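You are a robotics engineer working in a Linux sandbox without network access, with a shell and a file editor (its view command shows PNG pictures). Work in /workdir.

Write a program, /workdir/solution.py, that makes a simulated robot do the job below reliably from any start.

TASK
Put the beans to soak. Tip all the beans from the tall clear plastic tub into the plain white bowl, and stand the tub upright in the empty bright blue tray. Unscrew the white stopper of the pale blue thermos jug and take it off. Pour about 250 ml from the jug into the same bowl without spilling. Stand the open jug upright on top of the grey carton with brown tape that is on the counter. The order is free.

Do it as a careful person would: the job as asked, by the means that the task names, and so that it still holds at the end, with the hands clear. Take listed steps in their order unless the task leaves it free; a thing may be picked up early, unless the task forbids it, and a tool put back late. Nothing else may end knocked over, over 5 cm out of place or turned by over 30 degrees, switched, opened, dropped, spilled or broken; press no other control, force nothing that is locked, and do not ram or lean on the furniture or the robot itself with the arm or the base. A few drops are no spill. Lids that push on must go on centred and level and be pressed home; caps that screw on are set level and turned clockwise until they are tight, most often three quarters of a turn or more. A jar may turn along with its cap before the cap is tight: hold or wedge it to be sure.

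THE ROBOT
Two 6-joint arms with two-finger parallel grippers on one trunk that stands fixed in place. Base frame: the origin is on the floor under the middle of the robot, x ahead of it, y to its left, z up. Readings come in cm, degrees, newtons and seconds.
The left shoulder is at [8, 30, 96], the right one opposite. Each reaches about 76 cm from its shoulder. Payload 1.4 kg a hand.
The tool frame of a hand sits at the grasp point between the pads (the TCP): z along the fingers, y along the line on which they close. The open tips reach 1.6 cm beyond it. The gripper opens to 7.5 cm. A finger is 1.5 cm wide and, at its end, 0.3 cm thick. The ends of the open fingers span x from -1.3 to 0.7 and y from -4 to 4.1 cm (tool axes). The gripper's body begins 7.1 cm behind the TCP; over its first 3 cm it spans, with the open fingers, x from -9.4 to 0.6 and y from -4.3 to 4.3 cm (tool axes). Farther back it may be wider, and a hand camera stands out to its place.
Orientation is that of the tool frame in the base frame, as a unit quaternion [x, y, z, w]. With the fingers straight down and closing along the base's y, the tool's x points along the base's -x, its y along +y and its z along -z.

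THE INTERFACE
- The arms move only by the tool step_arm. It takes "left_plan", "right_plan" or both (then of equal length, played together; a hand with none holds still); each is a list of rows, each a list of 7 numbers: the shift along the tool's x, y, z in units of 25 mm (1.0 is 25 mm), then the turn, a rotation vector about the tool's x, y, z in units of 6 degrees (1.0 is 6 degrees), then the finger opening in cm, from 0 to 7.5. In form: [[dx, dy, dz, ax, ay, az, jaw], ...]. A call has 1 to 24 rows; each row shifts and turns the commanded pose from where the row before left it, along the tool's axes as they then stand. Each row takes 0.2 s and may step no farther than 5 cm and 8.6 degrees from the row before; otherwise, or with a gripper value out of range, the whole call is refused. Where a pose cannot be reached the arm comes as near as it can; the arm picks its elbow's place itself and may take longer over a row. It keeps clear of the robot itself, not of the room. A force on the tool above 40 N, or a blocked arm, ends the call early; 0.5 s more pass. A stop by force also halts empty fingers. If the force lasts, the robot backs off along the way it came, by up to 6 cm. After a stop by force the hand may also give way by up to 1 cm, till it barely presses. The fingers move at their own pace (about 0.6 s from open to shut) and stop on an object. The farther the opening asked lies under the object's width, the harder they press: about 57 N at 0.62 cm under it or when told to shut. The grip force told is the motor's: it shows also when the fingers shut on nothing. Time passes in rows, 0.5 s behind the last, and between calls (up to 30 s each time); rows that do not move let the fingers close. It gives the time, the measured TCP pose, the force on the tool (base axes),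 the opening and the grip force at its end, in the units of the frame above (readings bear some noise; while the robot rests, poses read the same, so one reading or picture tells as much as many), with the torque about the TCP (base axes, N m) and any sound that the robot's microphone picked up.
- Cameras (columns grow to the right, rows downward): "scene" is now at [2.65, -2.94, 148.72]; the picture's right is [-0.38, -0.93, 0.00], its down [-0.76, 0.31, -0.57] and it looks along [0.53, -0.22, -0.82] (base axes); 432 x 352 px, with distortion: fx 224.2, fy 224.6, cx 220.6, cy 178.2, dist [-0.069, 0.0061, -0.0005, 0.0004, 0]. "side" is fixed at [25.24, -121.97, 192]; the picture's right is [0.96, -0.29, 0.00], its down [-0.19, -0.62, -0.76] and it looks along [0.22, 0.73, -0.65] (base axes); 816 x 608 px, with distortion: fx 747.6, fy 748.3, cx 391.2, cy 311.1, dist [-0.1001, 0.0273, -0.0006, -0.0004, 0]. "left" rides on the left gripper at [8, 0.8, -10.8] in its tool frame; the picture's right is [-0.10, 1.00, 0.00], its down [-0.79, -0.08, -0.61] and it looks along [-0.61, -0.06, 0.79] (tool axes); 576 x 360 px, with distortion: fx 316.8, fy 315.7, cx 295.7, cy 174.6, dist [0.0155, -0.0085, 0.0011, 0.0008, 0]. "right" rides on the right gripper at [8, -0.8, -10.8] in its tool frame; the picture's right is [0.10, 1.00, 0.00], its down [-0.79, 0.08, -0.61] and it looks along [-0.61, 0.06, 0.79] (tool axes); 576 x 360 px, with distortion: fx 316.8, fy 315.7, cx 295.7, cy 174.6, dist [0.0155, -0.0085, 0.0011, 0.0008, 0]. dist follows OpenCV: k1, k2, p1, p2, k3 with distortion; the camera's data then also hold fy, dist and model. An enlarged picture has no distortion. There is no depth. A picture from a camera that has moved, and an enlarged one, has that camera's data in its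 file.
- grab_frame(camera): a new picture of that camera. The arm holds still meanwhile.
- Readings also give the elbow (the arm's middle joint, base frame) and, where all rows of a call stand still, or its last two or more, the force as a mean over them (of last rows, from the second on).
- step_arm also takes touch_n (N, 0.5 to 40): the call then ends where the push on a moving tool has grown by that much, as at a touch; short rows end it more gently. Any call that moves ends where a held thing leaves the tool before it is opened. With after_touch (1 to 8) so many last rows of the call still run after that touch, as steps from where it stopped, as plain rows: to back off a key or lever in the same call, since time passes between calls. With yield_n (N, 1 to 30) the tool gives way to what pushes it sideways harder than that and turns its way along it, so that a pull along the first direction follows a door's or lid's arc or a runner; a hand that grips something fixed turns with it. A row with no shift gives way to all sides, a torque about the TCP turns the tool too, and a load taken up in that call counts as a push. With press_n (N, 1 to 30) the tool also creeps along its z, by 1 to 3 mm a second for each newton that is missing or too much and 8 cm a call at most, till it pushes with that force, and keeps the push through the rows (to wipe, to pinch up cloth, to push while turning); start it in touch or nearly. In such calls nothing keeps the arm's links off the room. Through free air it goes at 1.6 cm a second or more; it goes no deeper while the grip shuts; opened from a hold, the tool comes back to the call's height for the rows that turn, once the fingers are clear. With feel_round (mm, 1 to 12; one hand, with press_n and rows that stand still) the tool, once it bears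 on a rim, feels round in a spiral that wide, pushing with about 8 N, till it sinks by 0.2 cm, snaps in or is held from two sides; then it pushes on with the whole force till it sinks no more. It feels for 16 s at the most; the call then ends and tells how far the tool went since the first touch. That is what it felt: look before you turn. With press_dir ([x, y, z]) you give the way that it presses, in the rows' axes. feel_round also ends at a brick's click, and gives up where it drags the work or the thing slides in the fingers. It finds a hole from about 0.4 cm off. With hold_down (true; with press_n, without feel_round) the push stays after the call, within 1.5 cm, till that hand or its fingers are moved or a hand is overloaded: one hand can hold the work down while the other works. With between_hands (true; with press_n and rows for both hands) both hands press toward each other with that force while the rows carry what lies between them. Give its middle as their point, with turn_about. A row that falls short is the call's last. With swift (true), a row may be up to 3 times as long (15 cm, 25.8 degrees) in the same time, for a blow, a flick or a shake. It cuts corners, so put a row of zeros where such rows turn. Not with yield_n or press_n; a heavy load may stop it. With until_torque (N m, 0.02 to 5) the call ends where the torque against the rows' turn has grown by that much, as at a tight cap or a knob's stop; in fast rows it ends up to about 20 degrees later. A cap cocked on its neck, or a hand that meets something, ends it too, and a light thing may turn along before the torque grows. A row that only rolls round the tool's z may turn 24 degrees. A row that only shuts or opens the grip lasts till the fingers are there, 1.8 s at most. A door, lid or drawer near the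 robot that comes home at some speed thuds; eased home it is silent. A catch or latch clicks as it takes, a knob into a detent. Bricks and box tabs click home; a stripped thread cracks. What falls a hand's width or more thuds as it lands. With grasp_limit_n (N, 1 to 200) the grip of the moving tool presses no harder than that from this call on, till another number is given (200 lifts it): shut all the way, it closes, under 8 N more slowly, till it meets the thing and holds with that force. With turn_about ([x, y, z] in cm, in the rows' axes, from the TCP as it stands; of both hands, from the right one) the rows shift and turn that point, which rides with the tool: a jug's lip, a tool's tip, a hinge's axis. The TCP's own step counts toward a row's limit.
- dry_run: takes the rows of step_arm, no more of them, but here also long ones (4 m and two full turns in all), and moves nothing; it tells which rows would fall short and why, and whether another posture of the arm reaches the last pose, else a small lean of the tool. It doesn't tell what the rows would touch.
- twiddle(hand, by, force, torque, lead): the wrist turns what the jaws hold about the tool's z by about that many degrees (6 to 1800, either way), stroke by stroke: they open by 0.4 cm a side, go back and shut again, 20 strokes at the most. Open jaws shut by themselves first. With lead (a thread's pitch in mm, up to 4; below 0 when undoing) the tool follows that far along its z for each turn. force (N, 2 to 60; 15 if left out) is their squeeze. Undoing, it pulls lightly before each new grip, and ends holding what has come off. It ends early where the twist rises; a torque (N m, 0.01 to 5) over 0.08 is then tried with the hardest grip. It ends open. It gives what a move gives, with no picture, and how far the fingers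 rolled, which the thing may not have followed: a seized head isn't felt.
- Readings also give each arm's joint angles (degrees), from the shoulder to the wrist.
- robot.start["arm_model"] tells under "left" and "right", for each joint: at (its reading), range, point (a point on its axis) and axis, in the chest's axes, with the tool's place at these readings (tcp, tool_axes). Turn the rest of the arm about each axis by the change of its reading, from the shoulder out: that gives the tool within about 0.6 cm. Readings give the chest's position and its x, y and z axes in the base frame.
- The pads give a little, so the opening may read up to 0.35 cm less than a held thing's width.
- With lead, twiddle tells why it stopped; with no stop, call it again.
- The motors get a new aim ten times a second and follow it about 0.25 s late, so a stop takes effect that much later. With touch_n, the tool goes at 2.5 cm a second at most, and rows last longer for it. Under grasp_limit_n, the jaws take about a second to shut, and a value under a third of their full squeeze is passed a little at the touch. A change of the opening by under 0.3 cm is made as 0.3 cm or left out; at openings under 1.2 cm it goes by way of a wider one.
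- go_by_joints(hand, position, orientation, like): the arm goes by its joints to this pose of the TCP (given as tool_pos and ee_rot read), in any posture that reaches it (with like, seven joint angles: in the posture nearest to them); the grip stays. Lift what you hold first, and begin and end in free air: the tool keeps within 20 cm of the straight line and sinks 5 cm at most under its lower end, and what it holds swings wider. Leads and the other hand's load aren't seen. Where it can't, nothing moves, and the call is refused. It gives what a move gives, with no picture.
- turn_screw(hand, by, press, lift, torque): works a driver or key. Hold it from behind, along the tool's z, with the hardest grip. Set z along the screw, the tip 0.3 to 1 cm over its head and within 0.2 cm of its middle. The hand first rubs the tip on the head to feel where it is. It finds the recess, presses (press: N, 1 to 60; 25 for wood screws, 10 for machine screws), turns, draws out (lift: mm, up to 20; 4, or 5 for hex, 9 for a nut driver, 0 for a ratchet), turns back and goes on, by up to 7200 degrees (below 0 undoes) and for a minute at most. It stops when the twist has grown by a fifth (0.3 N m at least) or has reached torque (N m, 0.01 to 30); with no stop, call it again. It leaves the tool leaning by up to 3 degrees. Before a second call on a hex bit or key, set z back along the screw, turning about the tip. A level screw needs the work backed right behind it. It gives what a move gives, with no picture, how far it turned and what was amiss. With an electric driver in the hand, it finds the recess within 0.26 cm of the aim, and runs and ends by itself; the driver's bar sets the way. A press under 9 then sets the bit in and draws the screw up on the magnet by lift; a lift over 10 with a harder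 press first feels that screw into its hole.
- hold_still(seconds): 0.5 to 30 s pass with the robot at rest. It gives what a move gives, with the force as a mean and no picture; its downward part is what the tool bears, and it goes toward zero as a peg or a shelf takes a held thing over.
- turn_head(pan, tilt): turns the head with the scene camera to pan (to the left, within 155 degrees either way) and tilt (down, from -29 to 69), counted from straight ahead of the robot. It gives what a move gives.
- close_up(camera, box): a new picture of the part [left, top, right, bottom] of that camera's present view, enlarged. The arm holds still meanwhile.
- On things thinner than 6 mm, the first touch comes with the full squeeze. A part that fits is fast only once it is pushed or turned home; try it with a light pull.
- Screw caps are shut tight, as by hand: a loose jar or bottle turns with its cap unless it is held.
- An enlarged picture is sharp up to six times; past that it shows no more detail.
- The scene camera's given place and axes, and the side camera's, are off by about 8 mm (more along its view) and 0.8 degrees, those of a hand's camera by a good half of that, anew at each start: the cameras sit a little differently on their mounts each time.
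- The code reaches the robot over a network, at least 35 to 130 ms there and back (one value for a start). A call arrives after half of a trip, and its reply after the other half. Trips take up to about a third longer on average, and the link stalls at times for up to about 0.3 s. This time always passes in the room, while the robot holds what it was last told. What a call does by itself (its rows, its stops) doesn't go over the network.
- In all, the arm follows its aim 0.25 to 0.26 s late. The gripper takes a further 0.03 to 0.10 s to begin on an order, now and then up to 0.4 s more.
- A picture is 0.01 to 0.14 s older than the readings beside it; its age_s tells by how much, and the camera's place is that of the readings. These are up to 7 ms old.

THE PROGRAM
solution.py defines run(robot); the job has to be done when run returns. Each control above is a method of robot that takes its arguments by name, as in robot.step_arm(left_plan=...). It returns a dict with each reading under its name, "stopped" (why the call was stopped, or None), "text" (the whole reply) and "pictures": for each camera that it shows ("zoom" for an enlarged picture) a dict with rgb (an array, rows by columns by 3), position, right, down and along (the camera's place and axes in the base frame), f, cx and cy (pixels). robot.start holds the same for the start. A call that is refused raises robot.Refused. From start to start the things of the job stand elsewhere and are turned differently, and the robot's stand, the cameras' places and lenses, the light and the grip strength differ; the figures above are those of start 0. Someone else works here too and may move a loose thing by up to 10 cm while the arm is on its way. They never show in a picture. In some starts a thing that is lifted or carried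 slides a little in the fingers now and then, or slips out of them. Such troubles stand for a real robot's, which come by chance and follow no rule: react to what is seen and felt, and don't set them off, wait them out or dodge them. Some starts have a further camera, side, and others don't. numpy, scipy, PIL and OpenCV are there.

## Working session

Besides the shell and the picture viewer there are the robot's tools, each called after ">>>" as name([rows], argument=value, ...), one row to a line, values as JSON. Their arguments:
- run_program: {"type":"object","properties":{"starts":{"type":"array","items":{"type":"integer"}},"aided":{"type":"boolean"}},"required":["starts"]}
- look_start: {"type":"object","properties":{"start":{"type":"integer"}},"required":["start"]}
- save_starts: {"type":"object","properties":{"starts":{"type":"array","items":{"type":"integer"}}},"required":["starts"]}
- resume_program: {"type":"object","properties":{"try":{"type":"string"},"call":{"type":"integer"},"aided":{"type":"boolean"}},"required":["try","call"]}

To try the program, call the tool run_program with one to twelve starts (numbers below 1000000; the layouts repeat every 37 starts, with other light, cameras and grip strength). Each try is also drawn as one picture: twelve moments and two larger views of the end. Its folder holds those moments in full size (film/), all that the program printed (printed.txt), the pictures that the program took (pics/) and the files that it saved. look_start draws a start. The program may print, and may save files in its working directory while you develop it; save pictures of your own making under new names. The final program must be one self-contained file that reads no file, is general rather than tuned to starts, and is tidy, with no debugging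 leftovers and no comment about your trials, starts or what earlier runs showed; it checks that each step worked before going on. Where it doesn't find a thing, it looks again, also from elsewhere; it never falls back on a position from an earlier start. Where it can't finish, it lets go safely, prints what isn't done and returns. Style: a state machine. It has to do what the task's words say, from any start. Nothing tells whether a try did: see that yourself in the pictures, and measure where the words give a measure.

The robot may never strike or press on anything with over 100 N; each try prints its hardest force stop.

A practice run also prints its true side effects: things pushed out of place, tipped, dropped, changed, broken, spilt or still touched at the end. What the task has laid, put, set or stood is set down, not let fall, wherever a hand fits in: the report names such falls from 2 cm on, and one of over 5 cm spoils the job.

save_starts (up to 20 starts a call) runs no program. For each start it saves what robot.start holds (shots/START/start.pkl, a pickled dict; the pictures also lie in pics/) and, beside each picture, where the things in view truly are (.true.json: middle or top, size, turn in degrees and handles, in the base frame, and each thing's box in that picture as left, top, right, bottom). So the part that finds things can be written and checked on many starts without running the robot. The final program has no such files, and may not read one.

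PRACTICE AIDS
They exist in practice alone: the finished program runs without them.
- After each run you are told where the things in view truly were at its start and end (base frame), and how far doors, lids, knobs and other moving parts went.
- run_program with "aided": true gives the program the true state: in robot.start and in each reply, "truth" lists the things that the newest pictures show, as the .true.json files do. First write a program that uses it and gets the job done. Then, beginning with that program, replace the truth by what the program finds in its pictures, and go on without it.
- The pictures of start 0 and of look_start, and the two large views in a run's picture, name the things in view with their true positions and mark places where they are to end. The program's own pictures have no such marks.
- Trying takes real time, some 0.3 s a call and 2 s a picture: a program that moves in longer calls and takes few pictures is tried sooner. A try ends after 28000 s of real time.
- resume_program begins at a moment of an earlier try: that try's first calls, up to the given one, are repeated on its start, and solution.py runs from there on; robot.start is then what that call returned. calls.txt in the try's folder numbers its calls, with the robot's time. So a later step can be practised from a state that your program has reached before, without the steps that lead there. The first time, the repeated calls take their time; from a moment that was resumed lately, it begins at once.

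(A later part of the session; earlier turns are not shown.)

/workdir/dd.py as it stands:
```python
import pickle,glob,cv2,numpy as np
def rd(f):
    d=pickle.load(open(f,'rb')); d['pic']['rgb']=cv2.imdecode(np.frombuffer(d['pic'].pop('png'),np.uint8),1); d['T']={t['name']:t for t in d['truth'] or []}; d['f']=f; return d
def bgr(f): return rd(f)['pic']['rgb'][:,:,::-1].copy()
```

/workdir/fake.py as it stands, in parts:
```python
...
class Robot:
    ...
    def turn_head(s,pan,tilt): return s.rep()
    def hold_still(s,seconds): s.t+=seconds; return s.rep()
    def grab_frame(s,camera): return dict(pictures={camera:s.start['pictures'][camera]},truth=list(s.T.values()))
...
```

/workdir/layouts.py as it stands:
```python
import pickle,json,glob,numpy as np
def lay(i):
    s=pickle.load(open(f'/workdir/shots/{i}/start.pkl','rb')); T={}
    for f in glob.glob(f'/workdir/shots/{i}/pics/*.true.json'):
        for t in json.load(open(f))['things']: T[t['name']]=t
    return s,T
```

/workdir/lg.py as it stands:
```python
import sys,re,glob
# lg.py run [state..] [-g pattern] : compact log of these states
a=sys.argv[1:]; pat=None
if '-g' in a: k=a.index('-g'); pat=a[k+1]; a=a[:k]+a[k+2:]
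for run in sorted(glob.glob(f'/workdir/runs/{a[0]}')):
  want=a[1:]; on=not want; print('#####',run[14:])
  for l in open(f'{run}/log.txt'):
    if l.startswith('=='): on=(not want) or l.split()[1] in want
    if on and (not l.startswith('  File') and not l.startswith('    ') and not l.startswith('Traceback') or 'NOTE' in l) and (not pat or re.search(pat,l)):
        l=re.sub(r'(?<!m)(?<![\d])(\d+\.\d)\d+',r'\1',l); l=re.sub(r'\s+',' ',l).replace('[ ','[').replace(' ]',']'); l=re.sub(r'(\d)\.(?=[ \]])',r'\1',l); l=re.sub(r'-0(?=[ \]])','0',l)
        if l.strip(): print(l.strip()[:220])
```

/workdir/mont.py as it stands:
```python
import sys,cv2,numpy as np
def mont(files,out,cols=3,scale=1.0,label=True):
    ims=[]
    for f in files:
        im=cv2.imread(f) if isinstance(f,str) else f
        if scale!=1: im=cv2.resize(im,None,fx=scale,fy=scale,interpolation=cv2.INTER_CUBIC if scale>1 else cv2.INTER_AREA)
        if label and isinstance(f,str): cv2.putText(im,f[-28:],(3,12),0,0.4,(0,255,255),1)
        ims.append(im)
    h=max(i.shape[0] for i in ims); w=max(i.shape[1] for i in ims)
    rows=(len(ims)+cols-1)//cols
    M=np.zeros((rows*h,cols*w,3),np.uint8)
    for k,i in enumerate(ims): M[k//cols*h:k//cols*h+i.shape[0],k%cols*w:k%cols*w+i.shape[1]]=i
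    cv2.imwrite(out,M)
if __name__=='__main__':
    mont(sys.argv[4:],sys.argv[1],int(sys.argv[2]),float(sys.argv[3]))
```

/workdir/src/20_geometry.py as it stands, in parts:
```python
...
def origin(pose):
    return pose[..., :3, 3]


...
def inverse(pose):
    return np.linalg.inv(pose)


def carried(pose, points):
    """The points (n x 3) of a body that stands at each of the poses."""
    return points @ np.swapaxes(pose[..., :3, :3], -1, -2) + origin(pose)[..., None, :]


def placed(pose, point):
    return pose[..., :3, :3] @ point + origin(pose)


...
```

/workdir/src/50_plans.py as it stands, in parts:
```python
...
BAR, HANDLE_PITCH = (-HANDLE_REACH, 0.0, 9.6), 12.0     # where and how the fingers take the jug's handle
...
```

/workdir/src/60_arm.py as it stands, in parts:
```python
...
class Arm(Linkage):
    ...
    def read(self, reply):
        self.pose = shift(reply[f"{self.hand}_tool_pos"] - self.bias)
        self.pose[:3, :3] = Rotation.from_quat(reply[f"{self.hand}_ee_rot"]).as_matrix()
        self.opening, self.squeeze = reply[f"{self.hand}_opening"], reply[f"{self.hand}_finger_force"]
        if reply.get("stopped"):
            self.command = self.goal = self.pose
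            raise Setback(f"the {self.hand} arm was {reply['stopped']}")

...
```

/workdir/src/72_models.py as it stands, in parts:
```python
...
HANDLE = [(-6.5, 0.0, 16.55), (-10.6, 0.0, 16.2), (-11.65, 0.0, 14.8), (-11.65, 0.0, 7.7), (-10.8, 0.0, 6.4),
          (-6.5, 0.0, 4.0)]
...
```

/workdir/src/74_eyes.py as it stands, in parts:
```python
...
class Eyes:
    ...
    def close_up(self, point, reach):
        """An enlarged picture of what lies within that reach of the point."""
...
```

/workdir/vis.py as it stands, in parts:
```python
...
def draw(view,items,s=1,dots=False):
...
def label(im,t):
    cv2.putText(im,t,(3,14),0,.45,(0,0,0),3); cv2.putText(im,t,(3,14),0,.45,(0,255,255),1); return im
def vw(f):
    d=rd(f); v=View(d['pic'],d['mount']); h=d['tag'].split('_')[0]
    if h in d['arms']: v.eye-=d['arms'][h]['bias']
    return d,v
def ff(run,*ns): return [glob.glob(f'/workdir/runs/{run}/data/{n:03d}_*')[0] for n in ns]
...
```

View /tmp/m.png

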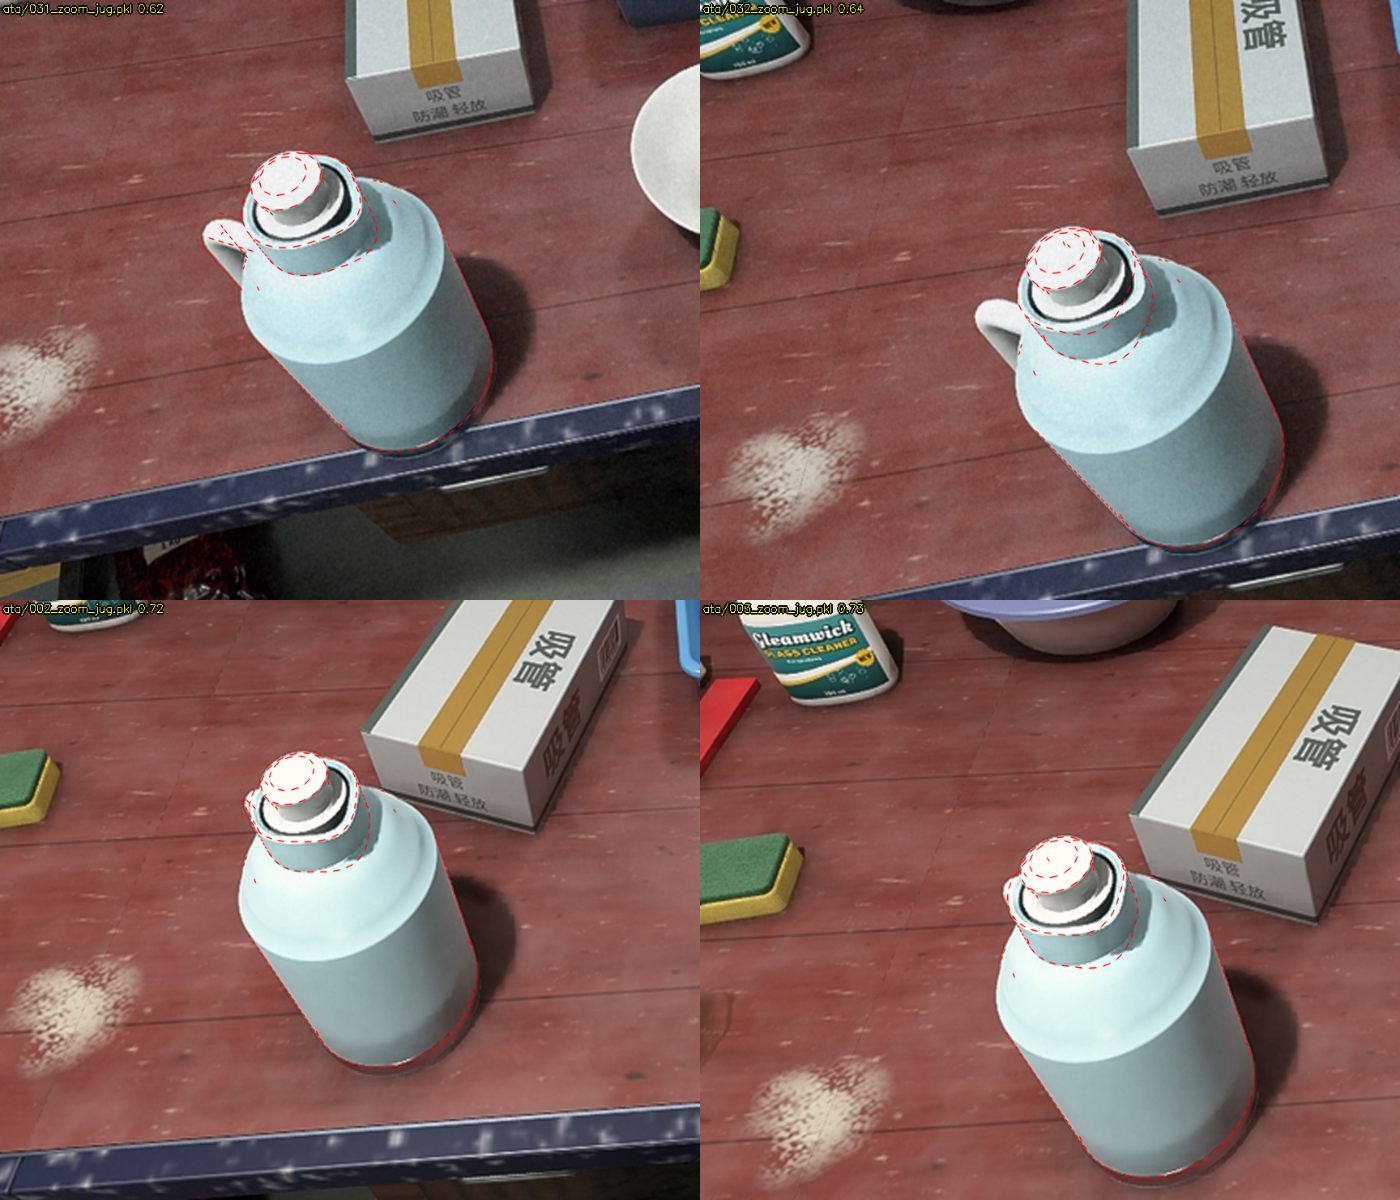

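```bash
cd /workdir; cat > /tmp/a.py <<'E'
exec(open('vis.py').read())
ims=[]
for f in ff('030_start110',28,29,30,147,148,149):
    d,v=vw(f)
    ims.append(label(draw(v,[(d['seen'],handle_outline,(0,0,255))],1),f[-24:]+' %.2f'%d['match']))
cv2.imwrite('/tmp/m2.png',np.vstack([np.hstack(ims[:3]),np.hstack(ims[3:])]))
E
python /tmp/a.py; python lg.py 030_start110 hold_jug | sed -n 2,26p | cut -c1-170;  python lg.py '030_*' hold_jug -g 'sight|set_jaw|relax' | cut -c1-150 | grep -v "^$" | head -75
```

```text
== hold_jug 27 t29 real 97
[28 33] l travel at [42.6 35.9 97.2] err [0 0.3 0.4] [0 0 1] W 0.0 op 5.0 F 0
#23 inspect jug m0.72 [40.2 21.4 85.1] y-132 t1.1 guess [-0.2 -0.3 0.1] t0.0 true [39.8 21.3 85] y-133 t0
#25 inspect jug m0.73 [40.1 21.3 85] y-133 t0.9 guess [0 -0.1 0] t0.8 true [39.8 21.3 85] y-133 t0
#26 inspect jug m0.72 [40.9 21.8 84.8] y-138 t2.0 guess [-3.6 -3.4 3.4] t2.5 true [39.8 21.3 85] y-133 t0
[33 38] l settle at [42.7 35.5 96.7] err [0 0 -0.1] [0 0 0] W 0.0 op 5.0 F 0
#27 sight handle m0.56 off [0.2 -1.1 -0.7] rot [-7 3 2] bias [0 0 0] jug [41.8, 23.5, 97.1] y47 t0 stopper [39.8, 21.3, 109.3] y47 t0
[35 40] l glide at [45.2 33 94.4] err [0 -0.2 0.1] [0 0 -1] W 0.0 op 5.0 F 0
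[35 40] l settle at [45.2 33 94.4] err [0 -0.2 0.1] [0 0 -1] W 0.0 op 5.0 F 0
#28 sight handle m0.65 off [0 0.4 -0.3] rot [-7 2 2] bias [-0.6 -1 -0.7] jug [41.8, 23.5, 97.1] y47 t0 stopper [39.8, 21.3, 109.3] y47 t0
[37 42] l glide at [48.9 29.6 94] err [-0.4 0.2 -0.3] [0 0 0] W 0.0 op 5.0 F 0
[38 43] l settle at [49.3 29.5 94.1] err [0 0.1 -0.2] [0 0 0] W 0.0 op 5.0 F 0
#29 sight handle m0.49 off [1.8 -0.1 0] rot [-7 1 -1] bias [-0.3 -0.7 -1] jug [42.5, 22.8, 97.1] y42 t0 stopper [40.3, 20.8, 109.3] y42 t0
[40 44] l hop at [49.3 29.5 94.2] err [0 0.1 -0.1] [0 0 0] W 0.0 op 5.0 F 0
[40 44] l settle at [49.3 29.5 94.2] err [0 0.1 -0.1] [0 0 0] W 0.0 op 5.0 F 0
#30 sight handle m0.42 off [1.8 -0.6 0] rot [-6 4 -5] bias [1 -2 -1] jug [43.2, 21.5, 97.1] y34 t0 stopper [40.7, 19.8, 109.3] y34 t0
[42 46] l hop at [49.3 29.6 94.2] err [0.1 0.1 -0.1] [0 0 1] W 0.0 op 5.0 F 0
[42 46] l settle at [49.3 29.6 94.2] err [0.1 0.1 -0.1] [0 0 1] W 0.0 op 5.0 F 0
#31 sight handle m0.38 off [1.8 -1.4 -0.2] rot [-7 2 -4] bias [1.9 -3.6 -1] jug [43.6, 19.9, 97.1] y27 t0 stopper [41.0, 18.6, 109.3] y27 t0
[44 47] l hop at [49.3 29.4 94.4] err [0 0 0] [0 1 0] W 0.0 op 4.9 F 0
[44 47] l settle at [49.3 29.4 94.4] err [0 0 0] [0 1 0] W 0.0 op 4.9 F 0
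#32 sight handle m0.36 off [1.6 -1.3 0.1] rot [-9 -10 -6] bias [2.3 -5.8 -1.2] jug [43.7, 17.7, 97.1] y24 t0 stopper [41.0, 16.5, 109.3] y24 t0
[46 49] l hop at [49.2 29.5 94.2] err [-0.1 0 -0.1] [-1 1 0] W 0.0 op 4.9 F 0
!! SETBACK hold_jug Setback('the left hand does not get round the jug')
== hold_jug 67 t61 real 284
##### 030_start106
#61 sight handle m0.55 off [-0.3 0.9 0.4] rot [0 -2 -3] bias [0 0 0] jug [37.0, -20.2, 97.1] y-47 t0 stopper [35.0, -18.0, 109.3] y-47 t0
#62 sight handle m0.55 off [-0.1 0 0.1] rot [0 -1 -3] bias [-0.8 0.5 0.4] jug [37.0, -20.2, 97.1] y-47 t0 stopper [35.0, -18.0, 109.3] y-47 t0
#63 sight handle m0.44 off [0 0 0] rot [1 -5 -3] bias [-0.9 0.4 0.4] jug [37.0, -20.2, 97.1] y-47 t0 stopper [35.0, -18.0, 109.3] y-47 t0
[181 178] r set_jaw at [44 -25.9 94.2] err [0.1 0.1 -0.1] [0 0 0] W 0.0 op 1.4 F 55
[184 180] r relax at [44 -25.9 94.2] err [0 0 0] [0 0 0] W 0.0 op 1.4 F 55
##### 030_start110
#27 sight handle m0.56 off [0.2 -1.1 -0.7] rot [-7 3 2] bias [0 0 0] jug [41.8, 23.5, 97.1] y47 t0 stopper [39.8, 21.3, 109.3] y47 t0
#28 sight handle m0.65 off [0 0.4 -0.3] rot [-7 2 2] bias [-0.6 -1 -0.7] jug [41.8, 23.5, 97.1] y47 t0 stopper [39.8, 21.3, 109.3] y47 t0
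#29 sight handle m0.49 off [1.8 -0.1 0] rot [-7 1 -1] bias [-0.3 -0.7 -1] jug [42.5, 22.8, 97.1] y42 t0 stopper [40.3, 20.8, 109.3] y42 t0
#30 sight handle m0.42 off [1.8 -0.6 0] rot [-6 4 -5] bias [1 -2 -1] jug [43.2, 21.5, 97.1] y34 t0 stopper [40.7, 19.8, 109.3] y34 t0
#31 sight handle m0.38 off [1.8 -1.4 -0.2] rot [-7 2 -4] bias [1.9 -3.6 -1] jug [43.6, 19.9, 97.1] y27 t0 stopper [41.0, 18.6, 109.3] y27 t0
#32 sight handle m0.36 off [1.6 -1.3 0.1] rot [-9 -10 -6] bias [2.3 -5.8 -1.2] jug [43.7, 17.7, 97.1] y24 t0 stopper [41.0, 16.5, 109.3] y24 t0
#51 sight handle m0.60 off [0.1 -0.8 -0.3] rot [-6 2 3] bias [0 0 0] jug [43.8, 15.8, 97.1] y21 t0 stopper [41.0, 14.7, 109.3] y21 t0
#52 sight handle m0.63 off [0.1 0.3 -0.4] rot [-7 1 3] bias [-0.7 -0.4 -0.3] jug [43.8, 15.8, 97.1] y21 t0 stopper [41.0, 14.7, 109.3] y21 t0
#53 sight handle m0.45 off [1.6 -0.3 -0.2] rot [-7 2 0] bias [-0.4 -0.3 -0.7] jug [43.9, 14.6, 97.1] y15 t0 stopper [41.0, 13.8, 109.3] y15 t0
#54 sight handle m0.39 off [1.8 -0.8 -0.1] rot [-8 3 -4] bias [-0.1 -2 -0.9] jug [43.8, 13.1, 97.1] y9 t0 stopper [40.8, 12.7, 109.3] y9 t0
#55 sight handle m0.37 off [1.8 -1.1 0] rot [-5 4 -6] bias [-0.1 -3.9 -1] jug [43.5, 11.5, 97.1] y2 t0 stopper [40.5, 11.4, 109.3] y2 t0
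#56 sight handle m0.32 off [-0.3 -1.4 -0.7] rot [-8 1 0] bias [-0.5 -6 -1] jug [42.5, 9.5, 97.1] y-2 t0 stopper [39.5, 9.7, 109.3] y-2 t0
[92 96] l set_jaw at [53.4 17.9 94] err [-0.7 -0.2 -1] [1 2 0] W 0.0 op 0.0 F 43
#95 sight handle m0.54 off [0.3 -1 -0.9] rot [-6 1 1] bias [0 0 0] jug [39.8, 11.1, 97.1] y38 t0 stopper [37.5, 9.2, 109.3] y38 t0
#96 sight handle m0.61 off [0 0.4 -0.2] rot [-7 2 1] bias [-0.6 -0.9 -0.9] jug [39.8, 11.1, 97.1] y38 t0 stopper [37.5, 9.2, 109.3] y38 t0
#97 sight handle m0.52 off [1.8 -0.2 0.2] rot [-7 1 -4] bias [-0.3 -0.6 -1.1] jug [40.4, 10.3, 97.1] y32 t0 stopper [37.8, 8.7, 109.3] y32 t0
#98 sight handle m0.44 off [1.8 -0.9 -0.3] rot [-7 4 -7] bias [0.7 -2.1 -0.9] jug [40.7, 8.7, 97.1] y25 t0 stopper [37.9, 7.4, 109.3] y25 t0
#99 sight handle m0.35 off [1.2 -1.1 -0.2] rot [-6 5 -6] bias [1.1 -4.1 -1.2] jug [40.7, 7.0, 97.1] y18 t0 stopper [37.9, 6.1, 109.3] y18 t0
#100 sight handle m0.34 off [0.7 -1.2 -0.3] rot [-5 8 -3] bias [1 -5.8 -1.4] jug [40.5, 5.3, 97.1] y17 t0 stopper [37.7, 4.5, 109.3] y17 t0
[197 202] l set_jaw at [48.1 16.2 94.8] err [-0.4 -0.9 0.2] [0 0 -2] W 0.0 op 1.7 F 59
[200 204] l relax at [48 16.2 94.8] err [0 0 0] [0 0 0] W 0.0 op 1.6 F 59
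#121 sight handle m0.51 off [1.6 -1.1 0.1] rot [-7 4 0] bias [0 0 0] jug [40.5, 5.0, 97.1] y18 t0 stopper [37.6, 4.1, 109.3] y18 t0
#122 sight handle m0.62 off [-1.7 0.3 -1] rot [-7 1 3] bias [-0.6 -1.8 0.1] jug [40.5, 5.0, 97.1] y18 t0 stopper [37.6, 4.1, 109.3] y18 t0
#123 sight handle m0.53 off [1.8 -0.1 0.1] rot [-7 1 -2] bias [-0.8 -0.1 -0.9] jug [40.7, 4.0, 97.1] y12 t0 stopper [37.8, 3.4, 109.3] y12 t0
#124 sight handle m0.38 off [1.8 -0.8 -0.3] rot [-7 3 -4] bias [-0.3 -1.9 -0.8] jug [40.5, 2.4, 97.1] y4 t0 stopper [37.6, 2.1, 109.3] y4 t0
#125 sight handle m0.37 off [1.6 -1.2 0] rot [-6 5 -6] bias [-0.5 -3.8 -1.1] jug [40.0, 0.8, 97.1] y-3 t0 stopper [37.0, 0.9, 109.3] y-3 t0
#126 sight handle m0.32 off [0.5 -1.4 0] rot [-8 -2 -2] bias [-1.1 -5.7 -1.1] jug [39.1, -0.9, 97.1] y-8 t0 stopper [36.1, -0.5, 109.3] y-8 t0
[254 268] l set_jaw at [50.4 7 94.2] err [-0.5 -0.6 -0.1] [0 1 -1] W 0.0 op 0.0 F 42
#146 sight handle m0.59 off [-0.2 -1.1 -0.1] rot [-6 1 3] bias [0 0 0] jug [39.0, -1.4, 97.1] y-8 t0 stopper [36.1, -1.0, 109.3] y-8 t0
#147 sight handle m0.66 off [0.1 0.3 -0.3] rot [-6 1 3] bias [-1 0.4 -0.1] jug [39.0, -1.4, 97.1] y-8 t0 stopper [36.1, -1.0, 109.3] y-8 t0
#148 sight handle m0.50 off [0.8 -0.3 0] rot [-7 -1 2] bias [-0.8 0.3 -0.4] jug [39.0, -1.6, 97.1] y-9 t0 stopper [36.1, -1.1, 109.3] y-9 t0
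#149 sight handle m0.50 off [1.1 -0.6 -0.1] rot [-7 -2 -3] bias [-1.1 -0.5 -0.3] jug [38.3, -2.3, 97.1] y-12 t0 stopper [35.4, -1.7, 109.3] y-12 t0
[299 315] l set_jaw at [48 -2.5 94.2] err [-0.9 0 -0.2] [1 5 0] W 0.0 op 1.6 F 60
[302 317] l relax at [48.1 -2.3 94.2] err [0 0.1 0] [0 0 0] W 0.0 op 1.6 F 59
##### 030_start80
#47 sight handle m0.48 off [2.3 -0.3 0] rot [2 3 -7] bias [0 0 0] jug [39.9, 27.1, 97.1] y73 t0 stopper [39.0, 24.3, 109.3] y73 t0
#48 sight handle m0.56 off [-1.8 0.2 -0.8] rot [1 0 2] bias [2.1 -1 0] jug [39.9, 27.1, 97.1] y73 t0 stopper [39.0, 24.3, 109.3] y73 t0
#49 sight handle m0.45 off [-0.1 0 0] rot [1 1 2] bias [0.5 -0.2 -0.7] jug [39.9, 27.1, 97.1] y73 t0 stopper [39.0, 24.3, 109.3] y73 t0
[113 122] l set_jaw at [44.1 34.5 94.3] err [0 0 0] [0 0 0] W 0.0 op 1.4 F 55
[116 124] l relax at [44.1 34.5 94.3] err [0 0 0] [0 0 0] W 0.0 op 1.4 F 57
##### 030_start83
#45 sight handle m0.48 off [-1.9 -0.6 0.7] rot [2 -3 3] bias [0 0 0] jug [39.8, 22.1, 97.1] y49 t0 stopper [37.9, 19.8, 109.3] y49 t0
#46 sight handle m0.56 off [-0.1 0 0] rot [2 -1 3] bias [-1.8 0.8 0.7] jug [39.8, 22.1, 97.1] y49 t0 stopper [37.9, 19.8, 109.3] y49 t0
#47 sight handle m0.44 off [0.2 -0.1 0.1] rot [3 -4 -3] bias [-1.9 0.8 0.7] jug [39.8, 22.1, 97.1] y49 t0 stopper [37.9, 19.8, 109.3] y49 t0
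[111 114] l set_jaw at [47.4 26.9 94.2] err [0 -0.1 0] [0 -1 -1] W 0.0 op 1.5 F 58
[114 116] l relax at [47.4 27 94.2] err [0 0 0] [0 0 0] W 0.0 op 1.5 F 58
##### 030_start84
#48 sight handle m0.32 off [-2.4 -4.6 0.8] rot [-3 -4 5] bias [0 0 0] jug [36.2, 19.1, 97.1] y61 t0 stopper [34.8, 16.5, 109.3] y61 t0
##### 030_start86
#49 sight handle m0.51 off [1.4 -2.5 0] rot [0 -1 3] bias [0 0 0] jug [47.7, 1.2, 97.1] y34 t0 stopper [45.2, -0.4, 109.3] y34 t0
#50 sight handle m0.58 off [0.1 0 0.1] rot [1 -2 3] bias [-1.3 -2.5 0] jug [47.7, 1.2, 97.1] y34 t0 stopper [45.2, -0.4, 109.3] y34 t0
#51 sight handle m0.47 off [0 -0.1 0] rot [1 -1 2] bias [-1.3 -2.6 0.1] jug [47.7, 1.2, 97.1] y34 t0 stopper [45.2, -0.4, 109.3] y34 t0
[119 123] l set_jaw at [57 6.8 94.2] err [-0.1 -0.1 -0.1] [0 0 0] W 0.0 op 1.4 F 60
[122 125] l relax at [57 6.9 94.2] err [0 0 0] [0 0 0] W 0.0 op 1.4 F 60
##### 030_start87
#49 sight handle m0.53 off [-0.3 -0.4 0.5] rot [2 -2 2] bias [0 0 0] jug [53.5, 4.0, 97.1] y63 t0 stopper [52.1, 1.3, 109.3] y63 t0
#50 sight handle m0.57 off [0 -0.1 0] rot [2 -3 3] bias [-0.4 -0.2 0.5] jug [53.5, 4.0, 97.1] y63 t0 stopper [52.1, 1.3, 109.3] y63 t0
#51 sight handle m0.45 off [0 0 0] rot [2 -3 2] bias [-0.5 -0.3 0.5] jug [53.5, 4.0, 97.1] y63 t0 stopper [52.1, 1.3, 109.3] y63 t0
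[119 122] l set_jaw at [59 10.6 94.5] err [-0.1 -0.1 0.1] [0 0 0] W 0.0 op 1.4 F 60
[122 125] l relax at [59 10.8 94.5] err [0 0 0] [0 0 0] W 0.0 op 1.4 F 60
##### 030_start89
#67 sight handle m0.45 off [2.2 -1.8 0] rot [-3 -3 -1] bias [0 0 0] jug [42.3, 21.6, 97.1] y53 t0 stopper [40.5, 19.2, 109.3] y53 t0
#68 sight handle m0.52 off [-2 0.4 -0.7] rot [0 1 3] bias [0.7 -2.7 0] jug [42.3, 21.6, 97.1] y53 t0 stopper [40.5, 19.2, 109.3] y53 t0
#69 sight handle m0.46 off [0.2 0 0.1] rot [-1 0 2] bias [-0.7 -1.3 -0.6] jug [42.3, 21.6, 97.1] y53 t0 stopper [40.5, 19.2, 109.3] y53 t0
[187 176] l set_jaw at [49.4 28.8 94.4] err [0.2 0 0.2] [-1 0 0] W 0.0 op 1.4 F 57
[190 179] l relax at [49.4 28.8 94.4] err [0 0 0] [0 0 0] W 0.0 op 1.4 F 57
##### 030_start90
#49 sight handle m0.40 off [1.8 -1 0.5] rot [1 2 -4] bias [0 0 0] jug [49.7, 17.0, 97.1] y50 t0 stopper [47.8, 14.7, 109.3] y50 t0
```

View /tmp/m2.png

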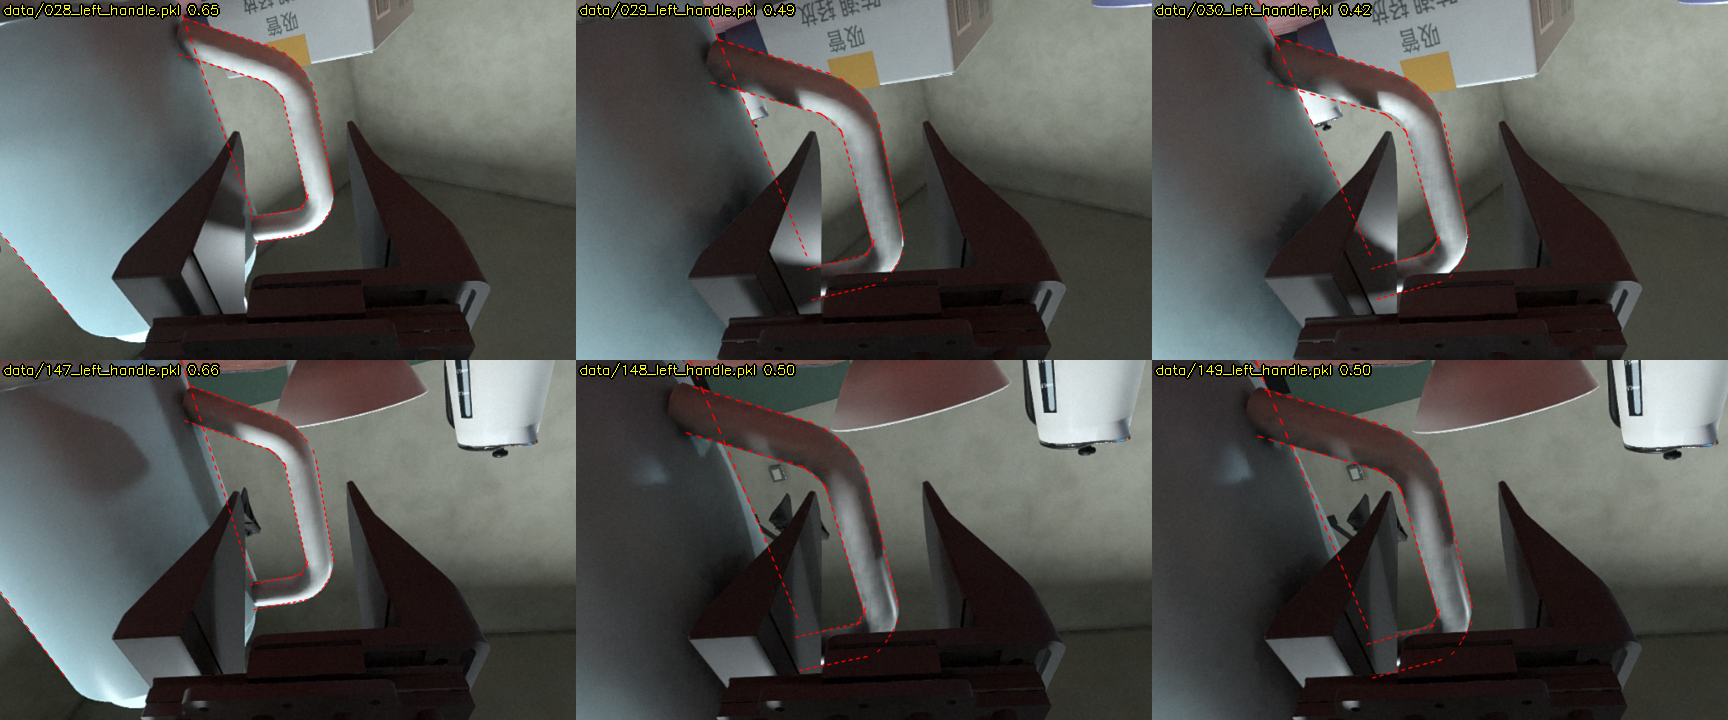

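```bash
cd /workdir; cat > /tmp/a.py <<'E'
exec(open('vis.py').read())
for run,ns in (('030_start110',(28,29,30,53,97,123,148,149)),('030_start80',(49,)),('030_start86',(51,)),('030_start89',(69,)),('030_start83',(47,))):
  for f in ff(run,*ns):
    d,v=vw(f); tool=d['arms']['left']['pose']; J=inverse(tool)@d['seen']
    H=carried(J,np.array(HANDLE))
    print(run,f[-19:-15],'m%.2f'%d['match'],'top bar',H[0].round(1),H[1].round(1),'low',H[4].round(1),H[5].round(1),'bar',placed(J,np.array(BAR)).round(1),'cal',origin(d['mount']).round(2))
E
python /tmp/a.py; ls runs/030_start110/film | head -20; ls runs/030_start110/pics | head -5
```

```text
030_start110 028_ m0.65 top bar [-8.2 -3.8  3.1] [-7.3  0.2  3. ] low [ 2.3 -0.8  4.6] [ 4.1 -5.4  5.1] bar [-0.7  0.4  4. ] cal [ 0.1   0.68 -0.43]
030_start110 029_ m0.49 top bar [-8.  -4.5 -1.1] [-7.2 -0.5 -0.8] low [ 2.4 -1.5  1. ] [ 4.3 -6.   1.3] bar [-0.6 -0.2  0.5] cal [ 0.1   0.68 -0.43]
030_start110 030_ m0.42 top bar [-7.8 -5.1 -1.1] [-7.1 -1.1 -0.6] low [ 2.6 -1.9  0.8] [ 4.5 -6.4  0.6] bar [-0.5 -0.7  0.4] cal [ 0.1   0.68 -0.43]
030_start110 053_ m0.45 top bar [-7.5 -4.6 -1. ] [-6.7 -0.6 -0.9] low [ 2.9 -1.7  0.8] [ 4.7 -6.3  1.1] bar [-0.1 -0.4  0.3] cal [ 0.1   0.68 -0.43]
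030_start110 097_ m0.52 top bar [-7.9 -4.8 -1.3] [-7.2 -0.7 -0.9] low [ 2.4 -1.7  1. ] [ 4.3 -6.3  1. ] bar [-0.6 -0.5  0.5] cal [ 0.1   0.68 -0.43]
030_start110 123_ m0.53 top bar [-8.  -4.7 -1.1] [-7.3 -0.6 -0.8] low [ 2.3 -1.5  1.1] [ 4.2 -6.1  1.3] bar [-0.7 -0.3  0.5] cal [ 0.1   0.68 -0.43]
030_start110 148_ m0.50 top bar [-7.3 -4.9 -2. ] [-6.3 -0.8 -1.9] low [ 3.1 -2.   0.3] [ 4.8 -6.6  0.8] bar [ 0.2 -0.7 -0.4] cal [ 0.1   0.68 -0.43]
030_start110 149_ m0.50 top bar [-7.2 -5.  -2.4] [-6.4 -1.  -2. ] low [ 3.  -2.1  0.4] [ 4.8 -6.7  0.6] bar [ 0.  -0.8 -0.3] cal [ 0.1   0.68 -0.43]
030_start80 049_ m0.45 top bar [-6.8 -5.2 -2.6] [-6.5 -1.1 -2.7] low [ 3.1 -0.8 -0.8] [ 5.5 -5.  -0.1] bar [ 0.   0.  -1.5] cal [ 0.27 -0.27  0.09]
030_start86 051_ m0.47 top bar [-6.8 -5.3 -2.8] [-6.5 -1.2 -2.9] low [ 3.  -0.8 -0.6] [ 5.4 -5.1  0.1] bar [-0.1 -0.  -1.4] cal [ 0.3   0.37 -0.04]
030_start89 069_ m0.46 top bar [-7.1 -5.2 -2.4] [-6.7 -1.1 -2.5] low [ 2.9 -1.  -0.5] [ 5.2 -5.4  0.1] bar [-0.2 -0.1 -1.1] cal [ 0.07 -0.09  0.62]
030_start83 047_ m0.44 top bar [-6.7 -5.3 -3.2] [-6.5 -1.2 -3. ] low [ 2.8 -0.6 -0.2] [ 5.4 -4.8  0.3] bar [-0.3  0.1 -1.1] cal [-0.32  0.3   0.47]
00_0s.png
01_27s.png
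02_68s.png
03_110s.png
04_153s.png
05_224s.png
06_290s.png
07_351s.png
08_434s.png
09_531s.png
10_602s.png
11_689s.png
000_left.json
000_left.png
000_right.json
000_right.png
000_scene.json
```

```bash
cd /workdir; ls runs/030_start110/pics | grep -c side; sed -n 34,42p runs/030_start110/calls.txt | cut -c1-200; cat > solution.py <<'E'
import numpy as np, cv2
def run(robot):
    robot.turn_head(pan=35.0, tilt=48.0)
    r = robot.close_up(camera='scene', box=[140, 110, 300, 240])
    cv2.imwrite('z1.png', r['pictures']['zoom']['rgb'][..., ::-1])
    try:
        r = robot.grab_frame(camera='side')
        cv2.imwrite('z2.png', r['pictures']['side']['rgb'][..., ::-1])
        r = robot.close_up(camera='side', box=[300, 130, 480, 270])
        cv2.imwrite('z3.png', r['pictures']['zoom']['rgb'][..., ::-1])
    except Exception as e: print(e)
    r = robot.grab_frame(camera='left')
    cv2.imwrite('z4.png', r['pictures']['left']['rgb'][..., ::-1])
    r = robot.hold_still(seconds=0.5); print(r['text'][:900])
E
```

```text
2
34 37.5 s grab_frame
35 39.8 s step_arm
36 39.9 s grab_frame
37 41.9 s step_arm
38 42.9 s go_by_joints
39 43.0 s grab_frame
40 44.2 s go_by_joints
41 44.2 s grab_frame
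42 45.6 s go_by_joints
```

>>> resume_program(try="030_start110", call=40, aided=true)

```text
start 110: the program ran to its end; ended at 47 s after 6 calls; force stops 0; side effects: thermos is still touched; picture: runs/031_start110/film.png
truly, at the start (base frame, cm): bean tub middle [41.7, -50.4, 90.5], turned 85.0 degrees; noodle bowl middle [49.0, -28.2, 89.2], turned 3.0 degrees; blue tray top [79.0, -19.0, 85.3], turned 0.0 degrees; thermos jug middle [41.8, 23.5, 97.1], turned 47.0 degrees; spare straw carton middle [69.6, 14.1, 89.5], turned 160.0 degrees; thermos stopper middle [39.8, 21.3, 109.3], turned 47.0 degrees; sponge middle [62.0, 63.0, 86.6]; tool drawer middle [50.6, -43.8, 70.4], slid to 0.0 (shut 0.0, open 33.0); stock drawer middle [50.6, 12.7, 70.4], slid to 0.0 (shut 0.0, open 33.0); kettle switch middle [61.6, -50.2, 88.8], turned to 0.0 degrees (shut 0.0, open 14.0); large preserved egg middle [48.8, 80.4, 92.5], turned -95.0 degrees; small preserved egg middle [53.7, 81.7, 87.2], turned 90.0 degrees
truly, at the end (base frame, cm): bean tub middle [41.7, -50.4, 90.5], turned 85.0 degrees; noodle bowl middle [49.0, -28.2, 89.2], turned 3.0 degrees; blue tray top [79.0, -19.0, 85.3], turned 0.0 degrees; thermos jug middle [43.2, 21.5, 97.1], turned 34.0 degrees; spare straw carton middle [69.6, 14.1, 89.5], turned 160.0 degrees; thermos stopper middle [40.7, 19.8, 109.3], turned 34.0 degrees; stock drawer middle [50.6, 12.7, 70.4], slid to 0.0 (shut 0.0, open 33.0); sponge middle [62.0, 63.0, 86.6]
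truly, parts that move: tool drawer slides from 0 (shut) to 330 (open) mm: 0 at the start, 0 to 0 on the way, 0 at the end; stock drawer slides from 0 (shut) to 330 (open) mm: 0 at the start, 0 to 0 on the way, 0 at the end; kettle switch turns from 0 (shut) to 14 (open) degrees: 0 at the start, 0 to 0 on the way, 0 at the end
t: 47.4
left_tool_pos: [50.26, 27.51, 93.23]
left_ee_rot: [0.282, 0.725, -0.228, 0.586]
left_wrist_force: [-4.5, 3.0, 1.3]
left_mean force: [-3.21, 1.57, 0.82]
left_wrist_torque: [-0.19, -0.02, -0.16]
left_opening: 5.0
left_finger_force: 0.2
left_joint angles: [-13.4, 15.5, 0.0, 133.0, -37.5, 35.9, -17.2]
left_elbow: [14.8, 32.09, 121.42]
right_tool_pos: [15.02, -61.82, 111.97]
right_ee_rot: [0.511, 0.701, -0.292, 0.402]
right_wrist_force: [1.3, -1.1, 1.5]
right_mean force: [0.58, -1.24, 1.75]
right_wrist_torque: [0.03, 0.05, -0.01]
right_opening: 7.49
right_finger_force: 0.1
right_joint angles: [-75.5, -25.4, 0.0, 110.5, 35.3, 87.1, -1.7]
right_elbow: [3.7, -21.0, 119.8]
chest position: [0.01, 0.0, 96.0]
chest axes: [[1.0, 0.0, 0.0], [0.0, 1.0, -0.0001], [0.0, 0.0001, 1.0]]
head pan, tilt: [35.0, 47.9]
```

```bash
cd /workdir/runs/031_start110; ls; python -c "
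import cv2,numpy as np
ims=[cv2.resize(cv2.imread(f'z{k}.png'),(800,620)) for k in (1,2,3,4)]
cv2.imwrite('/tmp/m.png',np.vstack([np.hstack(ims[:2]),np.hstack(ims[2:])]))"
```

```text
calls.txt
film
film.png
pics
printed.txt
solution.py
z1.png
z2.png
z3.png
z4.png
```

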